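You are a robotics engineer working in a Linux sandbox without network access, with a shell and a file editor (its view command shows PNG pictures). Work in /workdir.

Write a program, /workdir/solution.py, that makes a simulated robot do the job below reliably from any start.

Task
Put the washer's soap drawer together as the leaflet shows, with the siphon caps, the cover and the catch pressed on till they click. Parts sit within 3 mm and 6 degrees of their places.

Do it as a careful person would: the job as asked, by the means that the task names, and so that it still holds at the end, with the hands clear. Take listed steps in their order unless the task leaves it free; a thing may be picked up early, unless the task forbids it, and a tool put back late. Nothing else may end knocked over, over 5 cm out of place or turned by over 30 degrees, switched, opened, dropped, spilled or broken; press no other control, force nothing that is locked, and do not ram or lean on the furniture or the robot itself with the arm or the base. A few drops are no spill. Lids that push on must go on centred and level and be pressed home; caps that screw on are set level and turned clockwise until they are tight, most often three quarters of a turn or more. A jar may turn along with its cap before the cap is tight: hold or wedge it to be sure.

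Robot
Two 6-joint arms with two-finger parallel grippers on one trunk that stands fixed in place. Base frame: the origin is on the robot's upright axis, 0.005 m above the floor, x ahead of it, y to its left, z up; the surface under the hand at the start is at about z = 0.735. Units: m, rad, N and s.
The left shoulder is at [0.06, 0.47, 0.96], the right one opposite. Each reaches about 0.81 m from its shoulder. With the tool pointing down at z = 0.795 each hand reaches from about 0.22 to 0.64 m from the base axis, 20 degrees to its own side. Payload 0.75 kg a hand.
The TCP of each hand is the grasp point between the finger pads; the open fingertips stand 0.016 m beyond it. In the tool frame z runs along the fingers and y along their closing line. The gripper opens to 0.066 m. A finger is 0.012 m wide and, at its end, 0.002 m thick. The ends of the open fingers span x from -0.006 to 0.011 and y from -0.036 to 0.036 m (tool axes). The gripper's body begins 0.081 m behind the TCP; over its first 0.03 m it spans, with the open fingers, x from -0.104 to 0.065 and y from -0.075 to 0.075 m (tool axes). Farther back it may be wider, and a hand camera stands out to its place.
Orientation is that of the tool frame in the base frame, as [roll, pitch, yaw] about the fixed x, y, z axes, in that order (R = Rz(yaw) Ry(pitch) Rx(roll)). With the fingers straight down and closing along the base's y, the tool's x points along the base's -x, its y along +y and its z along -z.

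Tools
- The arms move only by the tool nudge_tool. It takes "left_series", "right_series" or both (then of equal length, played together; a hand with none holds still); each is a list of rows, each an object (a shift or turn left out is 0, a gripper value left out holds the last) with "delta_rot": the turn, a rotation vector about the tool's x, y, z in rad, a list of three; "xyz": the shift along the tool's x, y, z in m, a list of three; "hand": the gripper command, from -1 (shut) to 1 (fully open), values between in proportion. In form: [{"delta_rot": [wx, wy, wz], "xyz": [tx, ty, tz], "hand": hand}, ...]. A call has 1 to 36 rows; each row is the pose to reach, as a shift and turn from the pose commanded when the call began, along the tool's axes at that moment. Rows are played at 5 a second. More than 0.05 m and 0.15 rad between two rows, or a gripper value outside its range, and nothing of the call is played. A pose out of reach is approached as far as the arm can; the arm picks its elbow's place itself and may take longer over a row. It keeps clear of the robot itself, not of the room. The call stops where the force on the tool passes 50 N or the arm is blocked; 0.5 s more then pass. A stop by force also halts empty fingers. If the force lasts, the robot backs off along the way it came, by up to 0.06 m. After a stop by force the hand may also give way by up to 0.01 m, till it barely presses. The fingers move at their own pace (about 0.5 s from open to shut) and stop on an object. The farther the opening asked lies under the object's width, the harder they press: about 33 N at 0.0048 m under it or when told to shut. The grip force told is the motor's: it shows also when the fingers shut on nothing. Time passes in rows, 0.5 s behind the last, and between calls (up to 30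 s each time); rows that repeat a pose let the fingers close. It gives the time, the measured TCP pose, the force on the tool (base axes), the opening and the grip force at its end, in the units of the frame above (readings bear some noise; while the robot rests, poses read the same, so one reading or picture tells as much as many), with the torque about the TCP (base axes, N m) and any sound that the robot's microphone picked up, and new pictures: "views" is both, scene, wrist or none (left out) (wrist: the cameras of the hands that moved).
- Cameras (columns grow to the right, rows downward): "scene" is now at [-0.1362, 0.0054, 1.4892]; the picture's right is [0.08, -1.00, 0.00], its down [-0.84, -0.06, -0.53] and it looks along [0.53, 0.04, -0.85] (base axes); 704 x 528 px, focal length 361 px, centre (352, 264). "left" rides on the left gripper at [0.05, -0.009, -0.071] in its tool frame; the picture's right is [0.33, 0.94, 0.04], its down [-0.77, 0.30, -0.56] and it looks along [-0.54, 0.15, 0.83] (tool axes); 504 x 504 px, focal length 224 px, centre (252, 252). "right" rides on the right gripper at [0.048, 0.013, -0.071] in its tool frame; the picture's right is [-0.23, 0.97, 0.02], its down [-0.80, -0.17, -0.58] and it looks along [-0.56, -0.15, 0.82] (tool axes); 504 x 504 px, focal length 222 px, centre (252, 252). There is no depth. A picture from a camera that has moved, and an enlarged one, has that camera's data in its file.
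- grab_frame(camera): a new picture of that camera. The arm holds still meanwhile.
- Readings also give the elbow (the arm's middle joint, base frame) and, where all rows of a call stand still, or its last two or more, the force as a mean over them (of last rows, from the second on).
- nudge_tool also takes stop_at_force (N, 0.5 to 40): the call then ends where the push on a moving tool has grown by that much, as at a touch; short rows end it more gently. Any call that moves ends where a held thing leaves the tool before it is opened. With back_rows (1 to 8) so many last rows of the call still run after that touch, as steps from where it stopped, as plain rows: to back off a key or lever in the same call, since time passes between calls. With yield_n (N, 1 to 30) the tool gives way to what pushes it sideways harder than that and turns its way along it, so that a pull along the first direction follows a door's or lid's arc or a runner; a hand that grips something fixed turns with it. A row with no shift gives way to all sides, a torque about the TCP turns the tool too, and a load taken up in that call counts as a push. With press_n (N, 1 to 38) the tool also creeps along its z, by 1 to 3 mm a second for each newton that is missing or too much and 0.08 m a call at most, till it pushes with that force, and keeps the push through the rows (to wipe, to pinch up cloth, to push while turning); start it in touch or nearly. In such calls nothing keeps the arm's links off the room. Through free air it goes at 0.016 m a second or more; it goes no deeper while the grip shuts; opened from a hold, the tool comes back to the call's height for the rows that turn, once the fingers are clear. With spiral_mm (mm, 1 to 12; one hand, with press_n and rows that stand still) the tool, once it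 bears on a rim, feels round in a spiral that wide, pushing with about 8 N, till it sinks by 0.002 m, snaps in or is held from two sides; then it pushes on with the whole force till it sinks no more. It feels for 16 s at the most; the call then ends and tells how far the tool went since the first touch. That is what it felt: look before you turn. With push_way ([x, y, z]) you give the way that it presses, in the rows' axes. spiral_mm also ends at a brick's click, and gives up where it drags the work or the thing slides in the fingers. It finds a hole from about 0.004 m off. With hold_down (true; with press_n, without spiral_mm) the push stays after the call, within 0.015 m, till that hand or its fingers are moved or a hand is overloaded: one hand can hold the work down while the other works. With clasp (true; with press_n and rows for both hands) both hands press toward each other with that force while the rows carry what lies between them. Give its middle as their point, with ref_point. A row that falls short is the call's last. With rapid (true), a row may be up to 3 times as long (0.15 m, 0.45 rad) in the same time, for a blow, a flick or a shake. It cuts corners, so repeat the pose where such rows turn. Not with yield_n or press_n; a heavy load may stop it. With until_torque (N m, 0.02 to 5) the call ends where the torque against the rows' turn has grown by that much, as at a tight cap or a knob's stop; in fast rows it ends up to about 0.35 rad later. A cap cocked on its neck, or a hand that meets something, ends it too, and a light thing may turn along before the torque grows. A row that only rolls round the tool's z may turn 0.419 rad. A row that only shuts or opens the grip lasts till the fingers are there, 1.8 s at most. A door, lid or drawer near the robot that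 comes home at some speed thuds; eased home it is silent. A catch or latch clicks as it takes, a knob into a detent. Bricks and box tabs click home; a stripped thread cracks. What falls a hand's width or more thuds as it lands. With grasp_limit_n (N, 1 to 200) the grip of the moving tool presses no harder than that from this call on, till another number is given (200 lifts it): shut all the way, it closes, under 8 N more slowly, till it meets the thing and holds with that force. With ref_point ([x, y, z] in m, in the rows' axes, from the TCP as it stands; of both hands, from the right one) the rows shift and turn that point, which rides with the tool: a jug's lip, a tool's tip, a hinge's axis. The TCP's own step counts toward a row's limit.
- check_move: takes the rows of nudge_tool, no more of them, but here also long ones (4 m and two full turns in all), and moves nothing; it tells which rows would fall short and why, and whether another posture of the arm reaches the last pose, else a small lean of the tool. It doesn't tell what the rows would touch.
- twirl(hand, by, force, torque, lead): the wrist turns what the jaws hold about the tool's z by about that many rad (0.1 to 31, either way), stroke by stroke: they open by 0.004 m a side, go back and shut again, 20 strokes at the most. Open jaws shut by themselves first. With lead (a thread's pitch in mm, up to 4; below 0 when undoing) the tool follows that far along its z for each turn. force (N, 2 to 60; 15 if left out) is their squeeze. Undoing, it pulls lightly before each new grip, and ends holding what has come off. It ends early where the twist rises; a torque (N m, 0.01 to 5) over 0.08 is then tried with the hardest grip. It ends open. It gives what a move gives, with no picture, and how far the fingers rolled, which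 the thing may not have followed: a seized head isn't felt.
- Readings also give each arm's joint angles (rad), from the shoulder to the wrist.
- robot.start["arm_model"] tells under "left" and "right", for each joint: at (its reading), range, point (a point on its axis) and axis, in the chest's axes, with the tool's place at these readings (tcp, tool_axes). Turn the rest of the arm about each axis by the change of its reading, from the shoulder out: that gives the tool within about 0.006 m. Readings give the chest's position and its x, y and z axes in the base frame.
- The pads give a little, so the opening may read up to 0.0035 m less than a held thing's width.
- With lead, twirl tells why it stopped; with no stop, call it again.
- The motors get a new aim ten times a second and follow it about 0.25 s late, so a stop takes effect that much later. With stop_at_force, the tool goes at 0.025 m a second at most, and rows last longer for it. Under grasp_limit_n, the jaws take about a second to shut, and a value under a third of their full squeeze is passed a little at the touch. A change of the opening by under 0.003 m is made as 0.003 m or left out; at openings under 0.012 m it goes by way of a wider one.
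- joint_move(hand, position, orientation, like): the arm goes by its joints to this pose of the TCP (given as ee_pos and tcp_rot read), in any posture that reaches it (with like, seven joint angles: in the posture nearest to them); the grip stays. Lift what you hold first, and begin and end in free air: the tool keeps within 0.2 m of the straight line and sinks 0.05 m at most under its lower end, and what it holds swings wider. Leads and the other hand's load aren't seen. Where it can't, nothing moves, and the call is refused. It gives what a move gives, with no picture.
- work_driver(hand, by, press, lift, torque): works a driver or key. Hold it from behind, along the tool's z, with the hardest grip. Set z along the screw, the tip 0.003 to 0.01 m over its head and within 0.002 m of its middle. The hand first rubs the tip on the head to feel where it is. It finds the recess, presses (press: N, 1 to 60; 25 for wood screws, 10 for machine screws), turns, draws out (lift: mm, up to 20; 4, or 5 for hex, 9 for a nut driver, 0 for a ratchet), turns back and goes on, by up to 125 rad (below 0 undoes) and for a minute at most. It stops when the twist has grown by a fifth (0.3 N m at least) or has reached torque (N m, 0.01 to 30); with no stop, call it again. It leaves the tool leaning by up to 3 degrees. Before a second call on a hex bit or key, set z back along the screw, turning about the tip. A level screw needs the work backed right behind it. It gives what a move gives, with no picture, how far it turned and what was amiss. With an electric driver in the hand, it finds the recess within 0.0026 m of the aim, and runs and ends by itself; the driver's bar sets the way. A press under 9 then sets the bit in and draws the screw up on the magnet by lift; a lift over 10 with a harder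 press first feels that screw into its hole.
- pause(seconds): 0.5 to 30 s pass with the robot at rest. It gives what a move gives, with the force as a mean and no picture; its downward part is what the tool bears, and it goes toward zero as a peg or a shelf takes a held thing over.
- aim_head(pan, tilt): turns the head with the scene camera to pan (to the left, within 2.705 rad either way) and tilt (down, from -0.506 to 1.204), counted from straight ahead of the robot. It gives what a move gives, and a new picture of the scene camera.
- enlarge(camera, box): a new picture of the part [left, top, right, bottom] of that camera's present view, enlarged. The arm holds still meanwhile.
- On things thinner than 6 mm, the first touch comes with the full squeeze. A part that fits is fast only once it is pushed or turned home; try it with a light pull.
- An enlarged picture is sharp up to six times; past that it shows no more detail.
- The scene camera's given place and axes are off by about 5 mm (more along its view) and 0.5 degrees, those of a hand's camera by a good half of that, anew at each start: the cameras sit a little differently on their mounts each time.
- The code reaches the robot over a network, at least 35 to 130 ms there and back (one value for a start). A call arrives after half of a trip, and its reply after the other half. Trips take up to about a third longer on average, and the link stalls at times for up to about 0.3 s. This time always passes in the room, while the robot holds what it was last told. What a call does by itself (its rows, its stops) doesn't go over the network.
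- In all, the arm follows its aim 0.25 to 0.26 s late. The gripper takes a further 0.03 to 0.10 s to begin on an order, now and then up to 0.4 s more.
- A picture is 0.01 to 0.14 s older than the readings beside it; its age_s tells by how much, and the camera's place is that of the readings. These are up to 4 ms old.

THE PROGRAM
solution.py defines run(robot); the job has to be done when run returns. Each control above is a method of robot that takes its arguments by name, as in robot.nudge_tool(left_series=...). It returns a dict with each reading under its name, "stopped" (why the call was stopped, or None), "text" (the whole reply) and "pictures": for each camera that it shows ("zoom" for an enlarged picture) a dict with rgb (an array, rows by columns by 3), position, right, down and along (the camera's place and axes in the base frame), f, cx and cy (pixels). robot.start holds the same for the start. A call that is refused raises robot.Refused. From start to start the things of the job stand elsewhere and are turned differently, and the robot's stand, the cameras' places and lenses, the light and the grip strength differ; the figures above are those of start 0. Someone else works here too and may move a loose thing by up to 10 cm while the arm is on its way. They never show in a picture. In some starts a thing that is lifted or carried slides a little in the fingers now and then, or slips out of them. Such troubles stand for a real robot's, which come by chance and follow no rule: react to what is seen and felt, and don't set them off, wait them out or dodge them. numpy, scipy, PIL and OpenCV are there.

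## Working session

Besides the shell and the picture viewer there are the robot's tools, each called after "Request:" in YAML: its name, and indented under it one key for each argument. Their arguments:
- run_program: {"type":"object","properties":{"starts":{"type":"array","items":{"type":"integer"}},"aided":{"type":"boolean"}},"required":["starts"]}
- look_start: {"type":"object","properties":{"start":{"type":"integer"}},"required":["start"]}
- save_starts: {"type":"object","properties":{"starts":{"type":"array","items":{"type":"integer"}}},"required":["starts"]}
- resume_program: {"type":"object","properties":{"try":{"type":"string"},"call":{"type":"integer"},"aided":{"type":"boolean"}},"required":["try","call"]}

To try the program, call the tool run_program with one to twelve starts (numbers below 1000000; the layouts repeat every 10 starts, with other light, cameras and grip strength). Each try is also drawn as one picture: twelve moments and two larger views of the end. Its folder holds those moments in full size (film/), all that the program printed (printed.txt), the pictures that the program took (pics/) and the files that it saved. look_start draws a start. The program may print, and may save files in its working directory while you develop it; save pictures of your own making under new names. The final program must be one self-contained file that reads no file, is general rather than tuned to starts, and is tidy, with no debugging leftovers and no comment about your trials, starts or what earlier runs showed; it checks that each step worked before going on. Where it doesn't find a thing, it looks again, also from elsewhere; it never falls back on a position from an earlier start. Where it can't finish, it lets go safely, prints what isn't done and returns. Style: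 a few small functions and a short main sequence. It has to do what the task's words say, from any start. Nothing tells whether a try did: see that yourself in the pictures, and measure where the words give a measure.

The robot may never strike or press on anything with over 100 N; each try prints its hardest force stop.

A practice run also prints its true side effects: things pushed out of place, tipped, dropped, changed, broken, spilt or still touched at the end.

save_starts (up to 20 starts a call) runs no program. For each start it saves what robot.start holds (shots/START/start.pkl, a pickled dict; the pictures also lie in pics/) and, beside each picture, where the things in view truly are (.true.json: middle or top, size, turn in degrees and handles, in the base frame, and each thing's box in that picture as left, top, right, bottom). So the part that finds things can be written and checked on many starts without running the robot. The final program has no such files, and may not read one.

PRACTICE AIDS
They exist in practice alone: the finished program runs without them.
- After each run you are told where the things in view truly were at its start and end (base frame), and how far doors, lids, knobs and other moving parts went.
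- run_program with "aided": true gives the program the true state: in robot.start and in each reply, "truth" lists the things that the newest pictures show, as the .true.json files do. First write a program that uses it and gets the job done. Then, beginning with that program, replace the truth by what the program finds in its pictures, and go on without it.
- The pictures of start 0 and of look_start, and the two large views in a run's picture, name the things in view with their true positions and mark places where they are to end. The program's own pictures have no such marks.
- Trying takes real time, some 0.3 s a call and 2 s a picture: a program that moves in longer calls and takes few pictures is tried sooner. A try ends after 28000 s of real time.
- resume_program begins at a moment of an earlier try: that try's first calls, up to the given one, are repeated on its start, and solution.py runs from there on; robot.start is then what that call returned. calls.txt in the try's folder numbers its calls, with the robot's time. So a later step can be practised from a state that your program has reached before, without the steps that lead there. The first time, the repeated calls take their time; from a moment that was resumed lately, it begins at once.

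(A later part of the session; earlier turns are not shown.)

```bash
cd /workdir && cat src/a_geom.py src/b_parts.py src/c_fit.py
```

```text
"""Assembles the washer's soap drawer with two arms, guided by the hand cameras.

Parts are found by colour and measured by fitting their edges. Each is taken by a hand that
can seat it (laid down and taken anew where need be), steered in while both cameras watch,
pressed home and checked.
"""
import collections
import contextlib
import functools
import itertools
import re

import cv2
import numpy as np
from scipy.optimize import least_squares
from scipy.spatial import ConvexHull
from scipy.spatial.transform import Rotation

MM, DEG = 0.001, np.pi / 180
X, Y, Z = np.eye(3)
inv, norm = np.linalg.inv, np.linalg.norm
DICE = np.random.default_rng(0)


class Setback(Exception):
    """A step did not work out; it may be tried again."""


# ---------------------------------------------------------------- geometry

def unit(v):
    return v / (norm(v, axis=-1, keepdims=True) + 1e-12)


def dots(a, b):
    return np.einsum('...i,...i', a, b)


def shifted(places):
    """4 x 4 poses from one or many shifts."""
    T = np.tile(np.eye(4), np.shape(places)[:-1] + (1, 1))
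    T[..., :3, 3] = places
    return T


def turned(axis, angles):
    """4 x 4 poses from one or many turns about an axis."""
    K = np.zeros((4, 4))
    K[:3, :3] = np.cross(np.eye(3), axis)
    angles = np.asarray(angles, float)[..., None, None]
    return np.eye(4) + np.sin(angles) * K + (1 - np.cos(angles)) * (K @ K)


def pose(place, turn):
    """A pose from a place and a rotation vector."""
    return shifted(place) @ turned(unit(np.asarray(turn, float)), norm(turn))


def about(point, turn):
    return pose(point, turn) @ shifted(-point)


def turn_of(T):
    return Rotation.from_matrix(T[..., :3, :3]).as_rotvec()


def apply(T, points):
    return np.asarray(points) @ T[:3, :3].T + T[:3, 3]


def chains(*links):
    """Every product of one pose from each of the lists."""
    return functools.reduce(lambda a, b: (a.reshape(-1, 1, 4, 4) @ b).reshape(-1, 4, 4), map(np.asarray, links))


def spins(count):
    return turned(Z, np.arange(count) * 2 * np.pi / count)


def swing(a, b):
    """The shortest rotation vector that takes direction a to direction b."""
    return unit(np.cross(a, b)) * np.arccos(np.clip(unit(a) @ unit(b), -1, 1))


def line(a, b, step):
    """Poses on the straight way from a to b, about a step apart."""
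    shift, turn = b[:3, 3] - a[:3, 3], turn_of(inv(a) @ b)
    count = int(np.ceil(max(norm(shift), 0.2 * norm(turn), 1e-6) / step))
    return [shifted(shift * t) @ a @ pose((0, 0, 0), turn * t) for t in np.arange(1, count + 1) / count]


def cheapest(costs, extra, tries=400):
    """The index with the least cost plus extra(index), which is only worked out where it could win; or None."""
    best, least = None, np.inf
    for index in np.argsort(costs)[:tries]:
        if costs[index] >= least:
            break
        total = costs[index] + extra(index)
        if total < least:
            best, least = index, total
    return best


class Solid:
    """A convex body: the hull of its corners, grown by a rounding radius."""

    def __init__(self, corners, radius):
        self.corners, self.radius = corners, radius
        hull = ConvexHull(corners)
        planes = np.unique(hull.equations.round(7), axis=0)
        self.normals, self.offsets = planes[:, :3], planes[:, 3] - radius
        self.edges = []
        for i, neighbours in enumerate(hull.neighbors):
            for j in neighbours[neighbours > i]:
                n1, n2 = hull.equations[i, :3], hull.equations[j, :3]
                if n1 @ n2 < 0.9999:
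                    a, b = corners[list(set(hull.simplices[i]) & set(hull.simplices[j]))]
                    self.edges.append((a, b, n1, n2))

    def beads(self, step):
        """Rows of point, tangent, the two faces' normals and radius, strung along the edges."""
        return np.array([[*(a + (b - a) * t), *tangent, *n1, *n2, self.radius]
                         for a, b, n1, n2 in self.edges
                         for n, tangent in [(max(1, round(norm(b - a) / step)), unit(b - a))]
                         for t in (np.arange(n) + 0.5) / n])

    def distance(self, points):
        return (points @ self.normals.T + self.offsets).max(axis=-1)

    def crossing(self, eye, points):
        """Where each ray from the eye enters the body (1 at its point, inf if it misses)."""
        rate = (points - eye) @ self.normals.T + 1e-12
        t = -(self.normals @ eye + self.offsets) / rate
        enter, leave = np.where(rate < 0, t, 0).max(axis=1), np.where(rate > 0, t, np.inf).min(axis=1)
        return np.where(enter < leave, enter, np.inf)


def hull(corners, radius=0.0):
    return np.array(list(corners), float), radius


def box(xs, ys, zs, radius=0.0):
    return hull(itertools.product(*[(min(s) + radius, max(s) - radius) for s in (xs, ys, zs)]), radius)


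def rod(x, y, r, zs, radius=0.0, sides=20):
    return hull([(x + (r - radius) * np.cos(a), y + (r - radius) * np.sin(a), z)
                 for a in np.arange(sides) * 2 * np.pi / sides for z in (zs[0] + radius, zs[1] - radius)], radius)


class Shape:
    """A union of hulls (in mm, times a scale), with points strung along the edges that a camera can see."""

    def __init__(self, hulls, step, scale=1.0, holes=()):
        self.solids, holes = ([Solid(c * scale * MM, r * scale * MM) for c, r in group] for group in (hulls, holes))
        self.step, rows = step * MM, []
        for solid in self.solids:
            beads = solid.beads(step * MM)
            skin = beads[:, :3] + solid.radius * unit(beads[:, 6:9] + beads[:, 9:12])
            gaps = [other.distance(skin) for other in self.solids if other is not solid]
            rows.append(beads[np.min(gaps, axis=0) > 0.05 * MM] if gaps else beads)
        for hole in holes:
            beads = hole.beads(step * MM)
            beads[:, [6, 7, 9, 10]] *= -1
            rows.append(beads[np.maximum(beads[:, 8], beads[:, 11]) > 0.9])
        self.points, self.tangents, self.n1, self.n2, self.radii = np.split(np.vstack(rows), [3, 6, 9, 12], axis=1)
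        self.skin = self.points + self.radii * unit(self.n1 + self.n2)
        self.corners = np.vstack([solid.corners for solid in self.solids])
        self.low = np.min([s.corners.min(axis=0) - s.radius for s in self.solids], axis=0)
        self.high = np.max([s.corners.max(axis=0) + s.radius for s in self.solids], axis=0)
        self.middle, self.reach = (self.low + self.high) / 2, norm(self.high - self.low) / 2
        size = self.high - self.low
        self.lengthwise, self.slender = np.eye(3)[size.argmax()], size.max() > 1.5 * np.median(size)

    def foot(self, T):
        """The height of the lowest point at one or many poses."""
        return T[..., 2, 3] + np.min([(T[..., 2, :3] @ s.corners.T).min(axis=-1) - s.radius
                                      for s in self.solids], axis=0)

    def gap(self, points, limit):
        """The least distance to the points, up to a limit."""
        points = points[((points > self.low - limit) & (points < self.high + limit)).all(axis=1)]
        return min(s.distance(points).min(initial=limit) for s in self.solids) if len(points) else limit

    def crossing(self, eye, points):
        return np.min([s.crossing(eye, points) for s in self.solids], axis=0)

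    def edges_from(self, eye):
        """Visible edge points, their tangents and outward directions, and which lie on the outline."""
        f1, f2 = (dots(n, eye - self.points) > self.radii[:, 0] for n in (self.n1, self.n2))
        crease = f1 & f2 & (dots(self.n1, self.n2) < 0.5) & (self.radii[:, 0] == 0)
        keep = (f1 != f2) | crease
        points, tangents, radii = self.points[keep], self.tangents[keep], self.radii[keep]
        ridge = unit(self.n1 + self.n2)[keep]
        out = unit(np.cross(tangents, eye - points))
        out *= np.sign(dots(out, ridge) + 1e-9)[:, None]
        points = points + radii * out
        lift = out * 0.75 * radii + ridge * 0.1 * MM
        seen = self.crossing(eye, points + lift) > 1
        outline = np.isinf(self.crossing(eye, (points + lift + out * 0.5 * MM)[seen])) & ~crease[keep][seen]
        return points[seen], tangents[seen], out[seen], outline


def clearance(bodies, others, limit):
    """The least gap between two lists of (shape, pose), up to a limit."""
    least = limit
    for (a, Ta), (b, Tb) in itertools.product(bodies, others):
        if norm(apply(Ta, a.middle) - apply(Tb, b.middle)) < a.reach + b.reach + limit and least > -2 * MM:
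            T = inv(Tb) @ Ta
            least = min(least, b.gap(apply(T, a.skin), limit), a.gap(apply(inv(T), b.skin), limit))
    return least


# ---------------------------------------------------------------- the parts (sizes in mm, at scale 1)

# hue (degrees), saturation and value ranges; and the ways in which the colour differs from what lies around it
COLOURS = {'blue': ((197, 240), (0.4, 1), (0.12, 1), [(-0.7, 0, 0.7)]),
           'teal': ((130, 193), (0.25, 1), (0.1, 1), [(-0.7, 0.7, 0)]),
           'orange': ((4, 52), (0.6, 1), (0.3, 1), [(1, 0, -1), (1, -1, 0), (0.5, 0.5, 0)]),
           'wood': ((14, 66), (0.18, 0.7), (0.35, 1), [(0.3, 0.7, 0)]),
           'grey': ((0, 360), (0, 0.48), (0.08, 0.82), [(-1.3, 0, 1.3), (-0.3, -0.3, -0.2), (0, 0, 0.6)]),
           'white': ((0, 360), (0, 0.38), (0.28, 1), [(0, 0.5, 0.5)]),
           'black': ((0, 360), (0, 1), (0, 0.25), [(-0.6, -0.6, -0.5)])}
UPRIGHT, BOTH = np.eye(4)[None], (1, -1)
FLAT, ON_END, UPENDED = turned(X, [np.pi / 2]), turned(Y, [np.pi / 2]), turned(X, [np.pi])
LEANS, ALL_ROUND = range(-45, 46, 15), range(-180, 180, 15)
SOFTENER_X, MAIN_X = 39.25, -34.25                      # the middles of the shell's two sides


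class Part:
    """A thing on the table: its looks, how it can rest and be gripped, and where it belongs on the shell."""

    def __init__(self, name, colour, shape, scale, rests=(UPRIGHT,), twins=1, grasps=(), seat=None,
                 entry=0, travel=0, clicks=False, tippy=False, likenesses=UPRIGHT):
        self.name, self.colour, self.shape, self.clicks = name, colour, shape, clicks
        self.rests = np.array([shifted(-Z * shape.foot(R)) @ R for R in np.vstack(rests) @ shifted(-shape.middle)])
        self.lays = self.rests[tippy:]                  # the rests in which it may be laid down
        self.twins = spins(twins)                       # the turns that leave it looking the same
        self.likenesses = likenesses                    # and those that it could be mistaken for
        self.least_score = 0.56 if colour == 'white' else 0.42  # much else in a room is white, with long edges
        if grasps:
            self.grasps, self.widths, self.grasp_costs, self.seat_costs = map(np.array, zip(*grasps))
            self.grasps[:, :3, 3] *= scale * MM
            self.widths, self.grasp_costs = self.widths * scale * MM, self.grasp_costs.astype(float)
        self.top = shape.skin[shape.skin[:, 2] > shape.high[2] - MM].mean(axis=0) * [1, 1, 0] + shape.high * Z
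        self.seat = None if seat is None else shifted(np.array(seat) * scale * MM)
        self.entry = entry * scale * MM                 # how high above its seat it first touches
        self.travel = travel * scale * MM               # how far the hand guides it from there
        self.T, self.last_seen, self.fitted = None, None, []
        self.times_laid, self.presses, self.snapped, self.done = 0, 0, False, False

    @property
    def middle(self):
        return apply(self.T, self.shape.middle)

    @property
    def body(self):
        return self.shape, self.T

    def fittings(self, T):
        """The bodies of the parts seated on this one, were it at a pose."""
        return [(part.shape, T @ part.seat) for part in self.fitted]

    def covers(self, place, margin=0.0):
        """Whether a place lies over the part's ground plan."""
        return self.T is not None and (abs(apply(inv(self.T), place)) < self.shape.high + margin)[:2].all()

    def levelled(self, T):
        """The pose, made level if it is close to one of the ways to rest; and whether it is."""
        ups = chains(self.rests, spins(360) if len(self.twins) > 2 else self.twins)[:, 2, :3] @ T[:3, :3].T
        turn = swing(ups[ups[:, 2].argmax()], Z)
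        level = norm(turn) * self.shape.reach < 2.5 * MM
        return about(apply(T, self.shape.middle), turn * level) @ T, level

    def forget(self):
        self.T, self.last_seen = None, self.middle

    def lost(self, why):
        """Forgets the part's place, so that it is sought anew; returns the setback to raise."""
        self.forget()
        return Setback(f'the {self.name} {why}')


def pinches(point, across, width, angles, depth=0, cost=0.0, seat_cost=np.inf):
    """Grasps that close along an axis, with the hand swung about that axis and the tips a depth past the point."""
    toward = -Y if across is Z else -Z
    square = np.eye(4)
    square[:3, :3] = np.array([np.cross(across, toward), across, toward]).T
    return [(shifted(point) @ turned(across, angle * DEG) @ square @ flip @ shifted(Z * depth), width, cost, seat_cost)
            for angle in angles for flip in spins(2)]


def shell_part(scale):
    walls = [box((-74, 74), (-109, 109), (0.2, 3)),
             box((5, 74), (-1.5, 1.5), (1, 60)), box((-75, 75), (107, 110), (0, 60)),
             *(box((x - 1.5, x + 1.5), (-109, 109), (0, 60)) for x in (-73.5, 5, 73.5))]
    flange = hull((s * x, y, z) for s in BOTH for x, z in ((83, 0), (83, 55), (80, 60)) for y in (-110, -107))
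    posts = [rod(SOFTENER_X, s * 52, 4.5, (1, 40), 1.8, 12) for s in BOTH]
    ribs = [box((MAIN_X + s * 11.8, MAIN_X + s * 14.8), (103, 113), (40, 62)) for s in BOTH]
    guides = [hull((x, at + s * y, z) for x in xs for y, z in ((1.9, 1), (5, 1), (5, 58), (4, 58), (1.9, 54)))
              for at in (-30, 52) for xs in ((-74, -67), (-1.5, 5)) for s in BOTH]
    steep, wide = LEANS[2:5], LEANS[1:6]
    holds = [((5, 23, 44), X, steep, 0), ((5, 80, 44), X, steep, 1), ((5, -70, 44), X, wide, 1),
             ((-73.5, 10, 42), X, wide, 2), ((73.5, -50, 42), X, wide, 3), ((73.5, 50, 42), X, wide, 3),
             ((-34, -108.5, 43), Y, wide, 2), ((39, 108.5, 44), Y, wide, 2)]
    grasps = [grasp for point, across, leans, cost in holds for grasp in pinches(point, across, 3, leans, cost=cost)]
    return Part('shell', 'white', Shape([*walls, flange, *posts, *ribs, *guides], 3, scale), scale, grasps=grasps)


def cap_part(scale, name, y):
    shape = Shape([rod(0, 0, 9, (0, 44), 1, 40), rod(0, 0, 13, (43, 46), 0.5, 40)], 1.5, scale)
    by_head = pinches((0, 0, 44.5), Y, 26, range(0, 61, 15), 5, seat_cost=0)[1::2]  # so that the camera sees the stem
    grasps = (by_head + pinches((0, 0, 44.5), Y, 26, range(15, 136, 15), 5, 1)
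              + pinches((0, 0, 24), Y, 18, range(75, 136, 15), 3) + pinches((0, 0, 23), Z, 46, [0], 3, 3))
    return Part(name, 'blue', shape, scale, (turned(Y, [-84.6 * DEG]), UPRIGHT, UPENDED), 24, grasps,
                (SOFTENER_X, y, 5), 35, 20, True)


def cover_part(scale):
    lips = [box((s * 30, s * 32.2), (e * 3, e * 97), (0, 8.5)) for s in BOTH for e in BOTH]
    shape = Shape([box((-35.75, 35.75), (-100, 100), (8, 10)), box((-6, 6), (-27.7, 27.7), (8.2, 26), 1.8), *lips],
                  3, scale, [rod(0, s * 75, 14, (8, 10), 0, 32) for s in BOTH])
    return Part('cover', 'blue', shape, scale, twins=2, grasps=pinches((0, 0, 17), X, 12, LEANS, 2, seat_cost=0),
                seat=(SOFTENER_X, 0, 52), entry=8, travel=3.5, clicks=True)


def blade(a, b, top):
    outline = (a + 2, 0), (a, 4), (a, top), (b, top), (b, 4), (b - 2, 0)
    return hull((x, y, z) for x, z in outline for y in (-1.5, 1.5))


def divider_part(scale, name, colour, plates, y):
    shape = Shape([*plates, box((-14, 14), (-4, 4), (54, 72), 1.2)], 1.5, scale)
    grasps = (pinches((0, 0, 63), X, 28, LEANS, 3, seat_cost=0) + pinches((0, 0, 62), Y, 8, LEANS, 3, seat_cost=8)
              + pinches((0, 0, 62), X, 28, range(-90, 91, 15), -1, 2, 2))
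    return Part(name, colour, shape, scale, (UPRIGHT, turned(X, [87.4 * DEG])), 2, grasps, (MAIN_X, y, 3), 55, 53,
                tippy=True)


def catch_part(scale):
    legs = [box((-11, 11), (s * 2, s * 6.5), (0, 14), 0.65) for s in BOTH]
    grasps = (pinches((0, 0, 20), Y, 13, ALL_ROUND, 3, seat_cost=0)
              + pinches((0, 0, 18), X, 22, ALL_ROUND, 1, seat_cost=8)
              + pinches((0, 0, 14), Z, 28, ALL_ROUND, 1, 1))
    return Part('catch', 'orange', Shape([box((-11, 11), (-6.5, 6.5), (14, 28), 1.95), *legs], 0.8, scale), scale,
                (FLAT, UPRIGHT, ON_END, UPENDED), 2, grasps, (MAIN_X, 108.5, 46), 16, 7.5, True,
                likenesses=[about(Z * 14 * scale * MM, Y * quarter * np.pi / 2) for quarter in range(4)])


def front_part(scale):
    frame = [box((-87.6, 87.6), (-3, 8), (60, 64)), *(box((s * 83.8, s * 87.6), (-3, 8), (0, 61)) for s in BOTH),
             *(box((s * 76.6, s * 85), (4.5, 8), (0, 61)) for s in BOTH)]
    return Part('front', 'white', Shape([box((-100, 100), (-18, 0), (0, 82), 2.6), *frame], 3, scale), scale,
                grasps=pinches((0, -9, 72), Y, 18, LEANS, 2, seat_cost=0), seat=(0, -110.6, 0), entry=60, travel=58,
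                likenesses=[about(-Y * 9 * scale * MM, Z * turn) for turn in (0, np.pi)])


def board_part(scale):
    rails = [box((-85, 5), (y + s * 2.3, y + s * 8.9), (8, 26), 1) for y in (-30, 30) for s in BOTH]
    pegs = [rod(60, y, 4, (8, 24), 0.8, 12) for y in (-32, 32)]
    return Part('board', 'wood', Shape([box((-95, 95), (-60, 60), (0, 10), 1.5), *rails, *pegs], 3, scale), scale)


def leaflet_part():
    stand = hull((x, y, z) for x, z in ((0, 0), (104, 285), (207, 0)) for y in (-222, 222))
    return Part('leaflet', 'white', Shape([stand], 6), 1)


def loose_parts(scale):
    """The parts that go on the shell, in the leaflet's order."""
    spans = (-37, -24), (-19.5, -13.5), (-8.5, -2.5), (2.5, 8.5), (13.5, 19.5), (24, 37)
    teeth = [blade(a, b, 36.5) for a, b in spans]
    return [cap_part(scale, 'rear cap', 52), cap_part(scale, 'front cap', -52), cover_part(scale),
            divider_part(scale, 'comb', 'grey', [box((-37, 37), (-1.5, 1.5), (36, 54)), *teeth], -30),
            divider_part(scale, 'gate', 'teal', [blade(-37, 37, 54)], 52),
            catch_part(scale), front_part(scale)]


# ---------------------------------------------------------------- fitting shapes to pictures

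GLARE = 243                                             # the brightness above which white on white shows no edge


def camera_pose(raw):
    return pose(raw['position'], turn_of(np.array([raw['right'], raw['down'], raw['along']]).T))


class Picture:
    """A picture with its lens, the camera's pose T, and the bodies that ride along in front of the camera."""

    def __init__(self, raw, T, riders=()):
        self.rgb, self.f, self.centre = np.asarray(raw['rgb']), raw['f'], np.array([raw['cx'], raw['cy']]) - 0.5
        self.T, self.riders, self.size = T, riders, np.array(self.rgb.shape[1::-1])
        self.smooth = cv2.GaussianBlur(self.rgb.astype(np.float32), (0, 0), 0.7)

    @property
    def eye(self):
        return self.T[:3, 3]

    @property
    def fingers(self):
        return [(shape, self.T @ T) for shape, T in self.riders]

    def project(self, points):
        local = (points - self.eye) @ self.T[:3, :3]
        return self.centre + self.f * local[..., :2] / np.maximum(local[..., 2:], 1e-3)

    def on_level(self, pixels, z):
        flat = (np.asarray(pixels) - self.centre) / self.f
        rays = np.concatenate([flat, np.ones_like(flat[..., :1])], axis=-1) @ self.T[:3, :3].T
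        return self.eye + rays * (z - self.eye[2]) / np.minimum(rays[..., 2:], -1e-3)

    def shows(self, points, screens=()):
        """Which points lie in the picture and not behind the fingers or one of the (shape, pose) screens."""
        pixels = self.project(points)
        seen = ((pixels > 3) & (pixels < self.size - 4)).all(axis=1)
        rays = unit(points - self.eye)
        for shape, T in [*self.fingers, *screens]:
            near = seen & (norm(np.cross(rays, apply(T, shape.middle) - self.eye), axis=1) < shape.reach)
            if near.any():
                seen[near] = shape.crossing(apply(inv(T), self.eye), apply(inv(T), points[near] - rays[near] * MM)) > 1
        return seen

    def colours(self, pixels):
        return cv2.remap(self.smooth, pixels.astype(np.float32), None, cv2.INTER_LINEAR,
                         borderMode=cv2.BORDER_REPLICATE)

    def coloured(self, colour):
        """Which pixels have a colour. Those that are near the table's are told from it by comparison."""
        low, high = np.array(COLOURS[colour][:3]).T
        hsv = cv2.cvtColor(self.smooth / 256, cv2.COLOR_RGB2HSV)
        shown = ((hsv >= low) & (hsv <= high)).all(axis=2)
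        hue, saturation, value = hsv.transpose(2, 0, 1)
        warmth, glow = saturation * np.cos((hue - 20) * DEG), saturation * value
        warm = warmth[(warmth > 0.14) & (value > 0.2)]
        neutral = warmth < max(0.15, 0.64 * np.percentile(warm, 85) if warm.size else 0)
        table = ~neutral & (value > 0.2)
        if colour == 'white':
            shown &= neutral
        elif colour == 'grey':
            shown &= neutral & ~self.coloured('wood')
        elif colour == 'wood' and table.any():
            shown &= self.smooth[..., 1] > 1.33 * np.median(self.smooth[table, 1])
        elif colour == 'orange' and table.any():
            shown &= saturation > min(0.86, np.median(saturation[table]) + 0.08)
            shown &= glow > min(0.5, 1.5 * np.median(glow[table]))
        return shown

    def silhouette(self, bodies, shrink=1):
        canvas = np.zeros(self.size[::-1] // shrink, np.uint8)
        for shape, T in bodies:
            for solid in shape.solids:
                corners = solid.corners + solid.radius * unit(solid.corners - solid.corners.mean(axis=0))
                pixels = np.clip((self.project(apply(T, corners)) + 0.5) / shrink - 0.5, -2000, 2000)
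                cv2.fillConvexPoly(canvas, cv2.convexHull((pixels * 8).astype(np.int32)), 1, shift=3)
        return canvas


class EdgeMatch:
    """The picture's edges that lie within some pixels across each visible edge of a part."""

    def __init__(self, pic, part, T, span, screens):
        points, tangents, out, outline = part.shape.edges_from(apply(inv(T), pic.eye))
        seen = np.flatnonzero(pic.shows(apply(T, points), [*screens, *part.fittings(T)]))
        seen = seen[np.argsort(~outline[seen], kind='stable')]
        spacing = 0.7 * part.shape.step * pic.f / norm(apply(T, part.shape.middle) - pic.eye)
        seen = seen[np.unique(pic.project(apply(T, points[seen])) // spacing @ [1, 1000], return_index=True)[1]]
        self.pic, self.points, outline = pic, points[seen], outline[seen]
        self.pixels = pic.project(apply(T, self.points))
        along = unit(pic.project(apply(T, self.points + tangents[seen] * 1e-4)) - self.pixels)
        self.across = along[:, ::-1] * [1, -1]
        outward = pic.project(apply(T, self.points + out[seen] * 1e-4)) - self.pixels
        self.across *= np.sign(dots(self.across, outward) + 1e-12)[:, None]
        steps = np.arange(-span - 2, span + 3.0)
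        self.places = self.strength = self.glare = np.zeros((0, 1))
        if not len(seen):
            return
        strip = self.pixels[:, None] + steps[:, None] * self.across[:, None]
        left, middle, right = (pic.colours(strip + k * along[:, None]) for k in (-1.5, 0, 1.5))
        colour = (left + middle + right) / 3
        fall, sideways = (colour[:, :-2] - colour[:, 2:]) / 2, (left - right)[:, 1:-1] / 3
        tinted = (fall @ np.float32(COLOURS[part.colour][3]).T).max(axis=2)
        slope = np.where(outline[:, None], tinted, norm(fall, axis=2) * 0.58)
        a, b, c = slope[:, :-2], slope[:, 1:-1], slope[:, 2:]
        peak = (b > a) & (b >= c) & (b > 1.5) & (norm(sideways, axis=2) < 0.5 * norm(fall, axis=2))[:, 1:-1]
        strength = np.where(peak, b / (abs(b) + 8), 0)
        self.glare = (part.colour == 'white') & ~outline & (colour[:, len(steps) // 2].min(axis=1) > GLARE)
        strength[self.glare & (span < 6)] = 0
        places = steps[2:-2] + np.where(peak, 0.5 * (a - c) / np.minimum(a - 2 * b + c, -1e-6), 0)
        best = np.argsort(-strength, axis=1)[:, :5]
        self.places, self.strength = (np.take_along_axis(v, best, axis=1) for v in (places, strength))

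    def pull(self, T, pivot, width):
        """Per edge point: how it moves with the pose, how far off the picture's edge is, and its weight."""
        points = apply(T, self.points)
        pixels = self.pic.project(points)
        off = self.places - dots(pixels - self.pixels, self.across)[:, None]
        weights = self.strength ** 2 * np.exp(-0.5 * (off / width) ** 2)
        total = weights.sum(axis=1)
        depth = (points - self.pic.eye) @ self.pic.T[:3, 2]
        local = np.c_[self.pic.f * self.across, -dots(self.across, pixels - self.pic.centre)] / depth[:, None]
        shift = local @ self.pic.T[:3, :3].T
        return (np.c_[shift, np.cross(points - pivot, shift)],
                (weights * off).sum(axis=1) / (total + 1e-9), total / (total + 0.1))


class Fit:
    """Refines a part's pose by its edges, sought up to a span (m) away.

    The doubt is the first pose's spread: sideways and in height (mm), in tilt and in heading (degrees).
    A jolt, in units of the doubt, makes the search begin elsewhere.
    """

    def __init__(self, part, T, pics, doubt, span, screens=(), jolt=np.zeros(6)):
        spread = np.repeat(np.array(doubt) * [MM, MM, DEG, DEG], [2, 1, 2, 1])
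        prior, moved = np.diag(spread ** -2.0), jolt * spread
        T = shifted(moved[:3]) @ about(apply(T, part.shape.middle), moved[3:]) @ T
        pivot = apply(T, part.shape.middle)
        zooms = np.array([pic.f / norm(pivot - pic.eye) for pic in pics])
        spans = np.minimum(span * zooms, 70)
        for stage in range(2 + int(np.log(max(spans.max() / 3, 1)) / np.log(1.5) + 0.5)):
            reaches = np.maximum(spans / 1.5 ** stage, 3).round()
            self.matches = [EdgeMatch(pic, part, T, reach, screens) for pic, reach in zip(pics, reaches)]
            for share in (2, 2.5, 3):
                pulls = [match.pull(T, pivot, reach / share) for match, reach in zip(self.matches, reaches)]
                J, off, weight = map(np.concatenate, zip(*pulls))
                trust = weight / np.repeat(0.5 + reaches / share, [len(p[1]) for p in pulls]) ** 2
                trust *= min(1, 400 / reaches.max() / (len(off) + 1))
                step = np.linalg.solve((J.T * trust) @ J + prior, J.T @ (trust * off) - prior @ moved)
                T = shifted(step[:3]) @ about(pivot, step[3:]) @ T
                pivot, moved = pivot + step[:3], moved + step
        matched = (weight > 0.25) * np.exp(-0.5 * off ** 2)
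        expected = len(off) - 0.8 * sum(match.glare.sum() for match in self.matches)
        self.T, self.support, self.score = T, matched.sum(), matched.sum() / (expected + 15)
        if part.shape.slender:                          # the few edges at its ends count for a third
            ends = (unit(J[:, :3]) @ T[:3, :3] @ part.shape.lengthwise) ** 2
            self.score += (matched @ ends / (ends.sum() + 0.5) - self.score) / 3
        self.score -= 0.003 * moved @ prior @ moved


def best_fit(part, starts, pics, doubt, span, screens=(), tries=1, enough=1.0):
    """The best of some tries from each of the first poses; it stops at a fit that scores enough."""
    fits = []
    for jolt in [np.zeros(6), *DICE.normal(0, 0.7, (tries - 1, 6))]:
        fits += [Fit(part, T, pics, doubt, span, screens, jolt) for T in starts]
        best = max(fits, key=lambda fit: fit.score)
        if best.score >= enough:
            break
    return best
```

```bash
cd /workdir && cat src/d_arm.py src/e_cell.py
```

```text
# ---------------------------------------------------------------- the arms

UPPER_ARM, FOREARM, PALM = 0.30593, 0.29992, 0.19971
TIP = shifted([0.003, 0, 0.0155])                       # the middle between the fingertips, from the TCP
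JOINT_LOW, JOINT_HIGH = np.array([[-2.0, -0.9, 0.22, -2.2, 0.25, -3.0], [2.0, 1.41, 2.5, 2.2, 2.15, 3.0]])
LIMIT_COSTS, LIMIT_SPANS = np.array([[2, 2, 4, 2, 2, 2], [0.15, 0.15, 0.3, 0.15, 0.15, 0.15]])
STIFFNESS = np.array([43, 265, 227, 78, 37, 10.4])      # N m / rad
STICTION = np.array([0.17, 0.76, 0.3, 0.14, 0.15, 0.14]) * DEG  # how far each joint trails its command
SAG = np.array([0, 0.45, -0.1, 0, 0, 0]) * DEG
WIDEST, EMPTY = 0.066, 0.001                            # openings: the widest, and that of fingers shut on nothing


def finger_hulls(opening, sections):
    return [hull([(x, side * (opening / 2 + y), z) for z, xs, ys in sections for x in xs for y in ys], 0.01)
            for side in (1, -1)]


FINGER = [(0, (-5, 5), (0, 1.6)), (-50, (-23.5, 14.6), (5.2, 24.2))]
KNUCKLE = [FINGER[1], (-60, (-27, 25), (6.3, 27)), (-97, (-27, 25), (7, 27))]


@functools.lru_cache(maxsize=None)
def fingers_shape(opening):
    return Shape(finger_hulls(opening, FINGER) + finger_hulls(opening, KNUCKLE), 3)


@functools.lru_cache(maxsize=None)
def hand_shape(opening):
    """The fingers at an opening in mm and, with a margin, the rail, camera, bracket and wrist."""
    bracket = hull((x, y, z) for x, z in ((-30, -125), (-72, -116), (-107, -120), (-120, -150), (-30, -180))
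                   for y in (-23, 23))
    bulk = [box((-27, 32), (-75, 75), (-122, -96)), box((30, 64), (-28, 28), (-116, -86)), bracket,
            box((-36, 36), (-36, 36), (-255, -120))]
    return Shape(finger_hulls(opening, FINGER + KNUCKLE) + [hull(corners, 6) for corners, _ in bulk], 3)


@functools.lru_cache(maxsize=None)
def bite_shape(opening):
    """The room between the fingertips."""
    return Shape([box((-2, 2), (-opening / 2 - 0.1, opening / 2 + 0.1), (-12, -2))], 1.5)


class Arm:
    """One arm. Poses are those of the fingertips, corrected for the offsets of the joints' readings."""

    def __init__(self, robot, name, side):
        self.robot, self.name, self.side = robot, name, side
        self.shoulder = np.array([0.06, 0.47 * side, 0.96])
        self.home = np.array([0.1 * side, 0, 1.6, 0, 1.5, 0])
        self.offsets, self.lead, self.grip = np.zeros(6), np.zeros(6), 1.0
        self.snapped = False                            # whether a snap was heard since this was last cleared
        self.load = self.hold = None                    # the part in the hand, and its pose there
        self.read(robot.start)
        self.mount = inv(self.T) @ camera_pose(robot.start['pictures'][name])
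        self.relax()

    def frames(self, q):
        links = [shifted(self.shoulder) @ turned(Z, q[0]), turned(Y, q[1]), shifted(Z * UPPER_ARM) @ turned(Y, q[2]),
                 shifted(Z * FOREARM) @ turned(Z, q[3]), turned(Y, q[4]), turned(Z, q[5]), shifted(Z * PALM) @ TIP]
        return list(itertools.accumulate(links, np.matmul))

    def forward(self, q):
        return self.frames(q)[-1]

    def joints(self, T):
        T = T @ inv(TIP)
        wrist = T[..., :3, 3] - T[..., :3, 2] * PALM - self.shoulder
        reach, waist = norm(wrist, axis=-1), np.arctan2(wrist[..., 1], wrist[..., 0])
        bend = np.arccos(np.clip((reach ** 2 - UPPER_ARM ** 2 - FOREARM ** 2) / (2 * UPPER_ARM * FOREARM), -1, 0.99))
        lift = np.arccos(wrist[..., 2] / reach) - np.arctan2(FOREARM * np.sin(bend), UPPER_ARM + FOREARM * np.cos(bend))
        M = turned(Y, -lift - bend) @ turned(Z, -waist) @ T
        return np.stack([waist, lift, bend, np.arctan2(M[..., 1, 2], M[..., 0, 2]),
                         np.arccos(np.clip(M[..., 2, 2], -1, 1)), np.arctan2(M[..., 2, 1], -M[..., 2, 0])], axis=-1)

    def strain(self, T):
        """A cost that grows toward the joints' limits; inf beyond them."""
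        q = self.joints(T)
        margin = np.minimum(np.minimum(q, q - self.offsets) - JOINT_LOW, JOINT_HIGH - q + self.offsets)
        return np.where(margin > 0, LIMIT_COSTS * np.exp(-abs(margin) / LIMIT_SPANS), np.inf).sum(axis=-1)

    def call(self, control, **arguments):
        try:
            reply = getattr(self.robot, control)(**arguments)
        except self.robot.Refused as refusal:
            raise Setback(f'the robot refused: {refusal}') from refusal
        self.snapped |= bool(re.search('heard:.*(snap|click)', reply['text']))
        return reply

    def read(self, reply):
        turn = Rotation.from_euler('xyz', reply[self.name + '_tcp_rot']).as_rotvec()
        self.reading = self.joints(pose(reply[self.name + '_ee_pos'], turn) @ TIP)
        self.opening, self.force = reply[self.name + '_gripper_width'], np.array(reply[self.name + '_ft_force'])

    @property
    def q(self):
        return self.reading + self.offsets

    @property
    def T(self):
        return self.forward(self.q)

    @property
    def target(self):
        return self.forward(self.goal + self.offsets)

    def relax(self):
        """In free air: counts the next move from where the arm has really got to."""
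        self.goal, self.aim = self.reading, self.reading + self.lead - SAG

    def play(self, aims):
        """Sends joint commands as rows of the tool."""
        steps = [self.aim]
        for aim in aims:
            change = inv(self.forward(steps[-1])) @ self.forward(aim)
            count = 1 + int(max(norm(change[:3, 3]) / 0.04, norm(turn_of(change)) / 0.13))
            steps += list(np.linspace(steps[-1], aim, count + 1)[1:])
        steps.append(steps[-1])
        for first in range(1, len(steps), 36):
            batch = steps[first:first + 36]
            moves = [TIP @ inv(self.forward(self.aim)) @ self.forward(aim) @ inv(TIP) for aim in batch]
            rows = [{'xyz': T[:3, 3].tolist(), 'delta_rot': turn_of(T).tolist(), 'hand': self.grip} for T in moves]
            reply = self.call('nudge_tool', **{self.name + '_series': rows}, views='none')
            self.read(reply)
            self.aim = batch[-1]
            if reply['stopped']:
                self.relax()
                raise Setback(f"the {self.name} arm stopped: {reply['stopped']}")

    def follow(self, path, free=True):
        """Moves through the poses, each joint's command leading by what its friction holds it back."""
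        aims = []
        for goal in np.clip(self.joints(np.array(path)) - self.offsets, JOINT_LOW - 0.04, JOINT_HIGH + 0.04):
            self.lead = np.clip(self.lead + 12 * (goal - self.goal), -STICTION, STICTION)
            self.goal = goal
            aims.append(goal + self.lead - SAG)
        self.play(aims)
        if free:
            self.relax()

    def go(self, *stops, step=0.01, free=True):
        stops = [self.target, *stops]
        self.follow([T for a, b in zip(stops, stops[1:]) for T in line(a, b, step)], free)

    def shift(self, by, free=True):
        self.go(shifted(by) @ self.target, step=0.01 if norm(by) < 0.01 else 0.005, free=free)

    def lean(self, force):
        """The change of the joint commands under which the resting fingertips exert a force."""
        *frames, tip = self.frames(self.q)
        levers = [np.cross(T[:3, :3] @ axis, tip[:3, 3] - T[:3, 3]) for T, axis in zip(frames, (Z, Y, Y, Z, Y, Z))]
        return np.array(levers) @ force / STIFFNESS

    def unload(self):
        """Stops pushing on what the hand touches."""
        self.play([self.reading + self.lead - SAG])
        self.relax()

    def set_opening(self, opening):
        self.grip = float(np.clip(2 * opening / WIDEST - 1, -1, 1))
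        self.play([self.aim] * 3)

    def lens(self, raw=None):
        """A picture as seen from where the camera is now."""
        raw = raw or self.robot.start['pictures'][self.name]
        return Picture(raw, self.T @ self.mount, [(fingers_shape(round(self.opening / MM)), inv(self.mount))])

    def picture(self):
        return self.lens(self.call('grab_frame', camera=self.name)['pictures'][self.name])

    def close_up(self, points, margin):
        """An enlarged picture of the points, with a margin (m) around them."""
        lens = self.lens()
        rim = lens.project(points[:, None] + margin * np.vstack([lens.T[:3, :2].T, -lens.T[:3, :2].T]))
        low, high = np.clip([rim.min(axis=(0, 1)), rim.max(axis=(0, 1))], 0, lens.size)
        half = int(np.clip(max(high - low) / 2, lens.size.min() / 12, lens.size.min() / 2))
        x, y = np.clip((low + high) / 2, half, lens.size - half).astype(int).tolist()
        reply = self.call('enlarge', camera=self.name, box=[x - half, y - half, x + half, y + half])
        return self.lens(reply['pictures']['zoom'])

    def bodies(self, T):
        """The hand and its load at a pose."""
        load = [(self.load.shape, T @ self.hold)] if self.load else []
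        return [(hand_shape(round(self.opening / MM)), T), *load]


# ---------------------------------------------------------------- the work place, and moving about in it

STAND = Shape([box((-200, 185), (-700, 700), (650, 835)),
               *(rod(60, s * 470, 110, (800, 1000), 0, 8) for s in BOTH)], 30)
FOREARM_SHAPE = Shape([box((-30, 30), (-35, 35), (0, 330))], 20)


class Cell:
    """What is known of the arms, the table and the things on it."""

    def __init__(self, robot):
        self.arms = [Arm(robot, 'right', -1), Arm(robot, 'left', 1)]
        self.table, self.leaflet = 0.735, leaflet_part()
        self.size_parts(1.0)

    def size_parts(self, scale):
        self.shell, self.board, self.loose = shell_part(scale), board_part(scale), loose_parts(scale)
        self.things = sorted([self.leaflet, self.shell, self.board, *self.loose], key=lambda part: -part.shape.reach)

    def other(self, arm):
        return self.arms[arm is self.arms[0]]

    def ground(self, part, place):
        """The height on which a part rests at a place."""
        for base, floor in ((self.board, 0.01), (self.shell, 0.003)):
            if base in self.standing(part) and base.covers(place):
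                return self.table + floor
        return self.table

    def settle(self, part, T):
        """Takes a measured pose as the part's, set down on what it seems to rest on."""
        T, level = part.levelled(T)
        gap = part.shape.foot(T) - (self.ground(part, apply(T, part.shape.middle)) if level else self.table)
        part.T = shifted(-Z * gap * (gap < 0.008)) @ T

    def standing(self, *but):
        """The things that rest by themselves and whose places are known."""
        loads = [arm.load for arm in self.arms]
        return [part for part in self.things if part.T is not None and part not in (*but, *loads, *self.shell.fitted)]

    def bodies(self, *but):
        bodies = [body for part in self.standing(*but) for body in (part.body, *part.fittings(part.T))]
        return [(shape, T) for shape, T in bodies if shape not in [part.shape for part in but]]

    def obstacles(self, arm, *but):
        other = self.other(arm)
        forearm = FOREARM_SHAPE, other.frames(other.q)[2]
        return [*self.bodies(*but), *other.bodies(other.T), forearm, (STAND, np.eye(4))]


def nearest_first(cell):
    """The arms, by their distance from the shell."""
    return sorted(cell.arms, key=lambda arm: norm(arm.T[:3, 3] - cell.shell.middle))


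def lowest(bodies):
    return min(shape.foot(T) for shape, T in bodies)


def crossing_at(arm, end, level, tuck):
    """A way through the joints' space that stays above a level, with the arm drawn in by a share on the way."""
    def raised(T):
        q = arm.joints(shifted(Z * max(0, level - lowest(arm.bodies(T)))) @ T)
        return np.clip(q - arm.offsets, JOINT_LOW, JOINT_HIGH) + arm.offsets

    a, b = raised(arm.T), raised(end)
    count = 3 + int(20 * tuck + max(abs(b - a) / [0.05, 0.05, 0.06, 0.09, 0.09, 0.09]))
    t = np.sin(np.linspace(0, np.pi / 2, count))[:, None] ** 2
    way = a + t * (b - a)
    way += tuck * np.sin(np.pi * t) * (arm.home - way) * [0, 1, 1, 1, 1, 0]
    return np.array([arm.forward(raised(arm.forward(q))) for q in way])


def travel(cell, arm, end, height=0.11):
    """Goes straight up, across at the first clear height from the given one on, and straight down to a pose."""
    others = cell.obstacles(arm)
    for room, tuck, more in itertools.product((0.02, 0.006), (0, 0.35, 0.7), (0, 0.03, 0.06, 0.1, 0.16)):
        way = crossing_at(arm, end, cell.table + height + more, tuck)
        if all(clearance(arm.bodies(T), others, room) >= room for T in way):
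            arm.follow([*line(arm.T, way[0], 0.015), way[0], *way, way[-1], *line(way[-1], end, 0.015)])
            return
    raise Setback(f'the {arm.name} arm has no clear way')


def park(cell, arm):
    if abs(arm.q - arm.home)[:3].max() > 0.15:
        travel(cell, arm, arm.forward(np.r_[arm.home[:5], np.clip(arm.q[5], -2.5, 2.5)]), 0.14)


def view(cell, arm, points, distance, toward=Z, skip=(), height=0.11):
    """Takes the camera to where it sees the points well, from about a distance and a direction."""
    middle = (points.min(axis=0) + points.max(axis=0)) / 2
    cameras = chains([shifted(middle)], spins(18), turned(Y, np.arange(110, 180, 11) * DEG), spins(18),
                     shifted(-Z * distance * np.array([[1], [1.3], [1.7], [2.3]])), [turned(X, -20 * DEG)])
    tools, sights = cameras @ inv(arm.mount), cameras[:, :3, 3] - middle
    costs = (arm.strain(tools) + 2 * np.arccos(np.clip(unit(sights) @ unit(toward), -1, 1))
             + 2 * norm(sights, axis=1) / distance + 0.1 * abs(arm.joints(tools) - arm.q).sum(axis=1))
    costs[hand_shape(66).foot(tools) < cell.table + height] = np.inf
    others, screens = cell.obstacles(arm), cell.obstacles(arm, *skip)
    lens = arm.lens()
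    lens.riders = [(fingers_shape(66), inv(arm.mount))]

    def drawbacks(index):
        lens.T = cameras[index]
        if clearance([(hand_shape(66), tools[index])], others, 0.04) < 0.04:
            return np.inf
        return 4 * (1 - lens.shows(points, screens).mean())

    best = cheapest(costs, drawbacks, 1500)
    if best is None:
        raise Setback(f'the {arm.name} camera has no free view')
    travel(cell, arm, tools[best], height)
    if arm.grip < 1:
        arm.set_opening(WIDEST)


def landmarks(part, T=None):
    return apply(part.T if T is None else T, part.shape.skin[::len(part.shape.skin) // 40])
```

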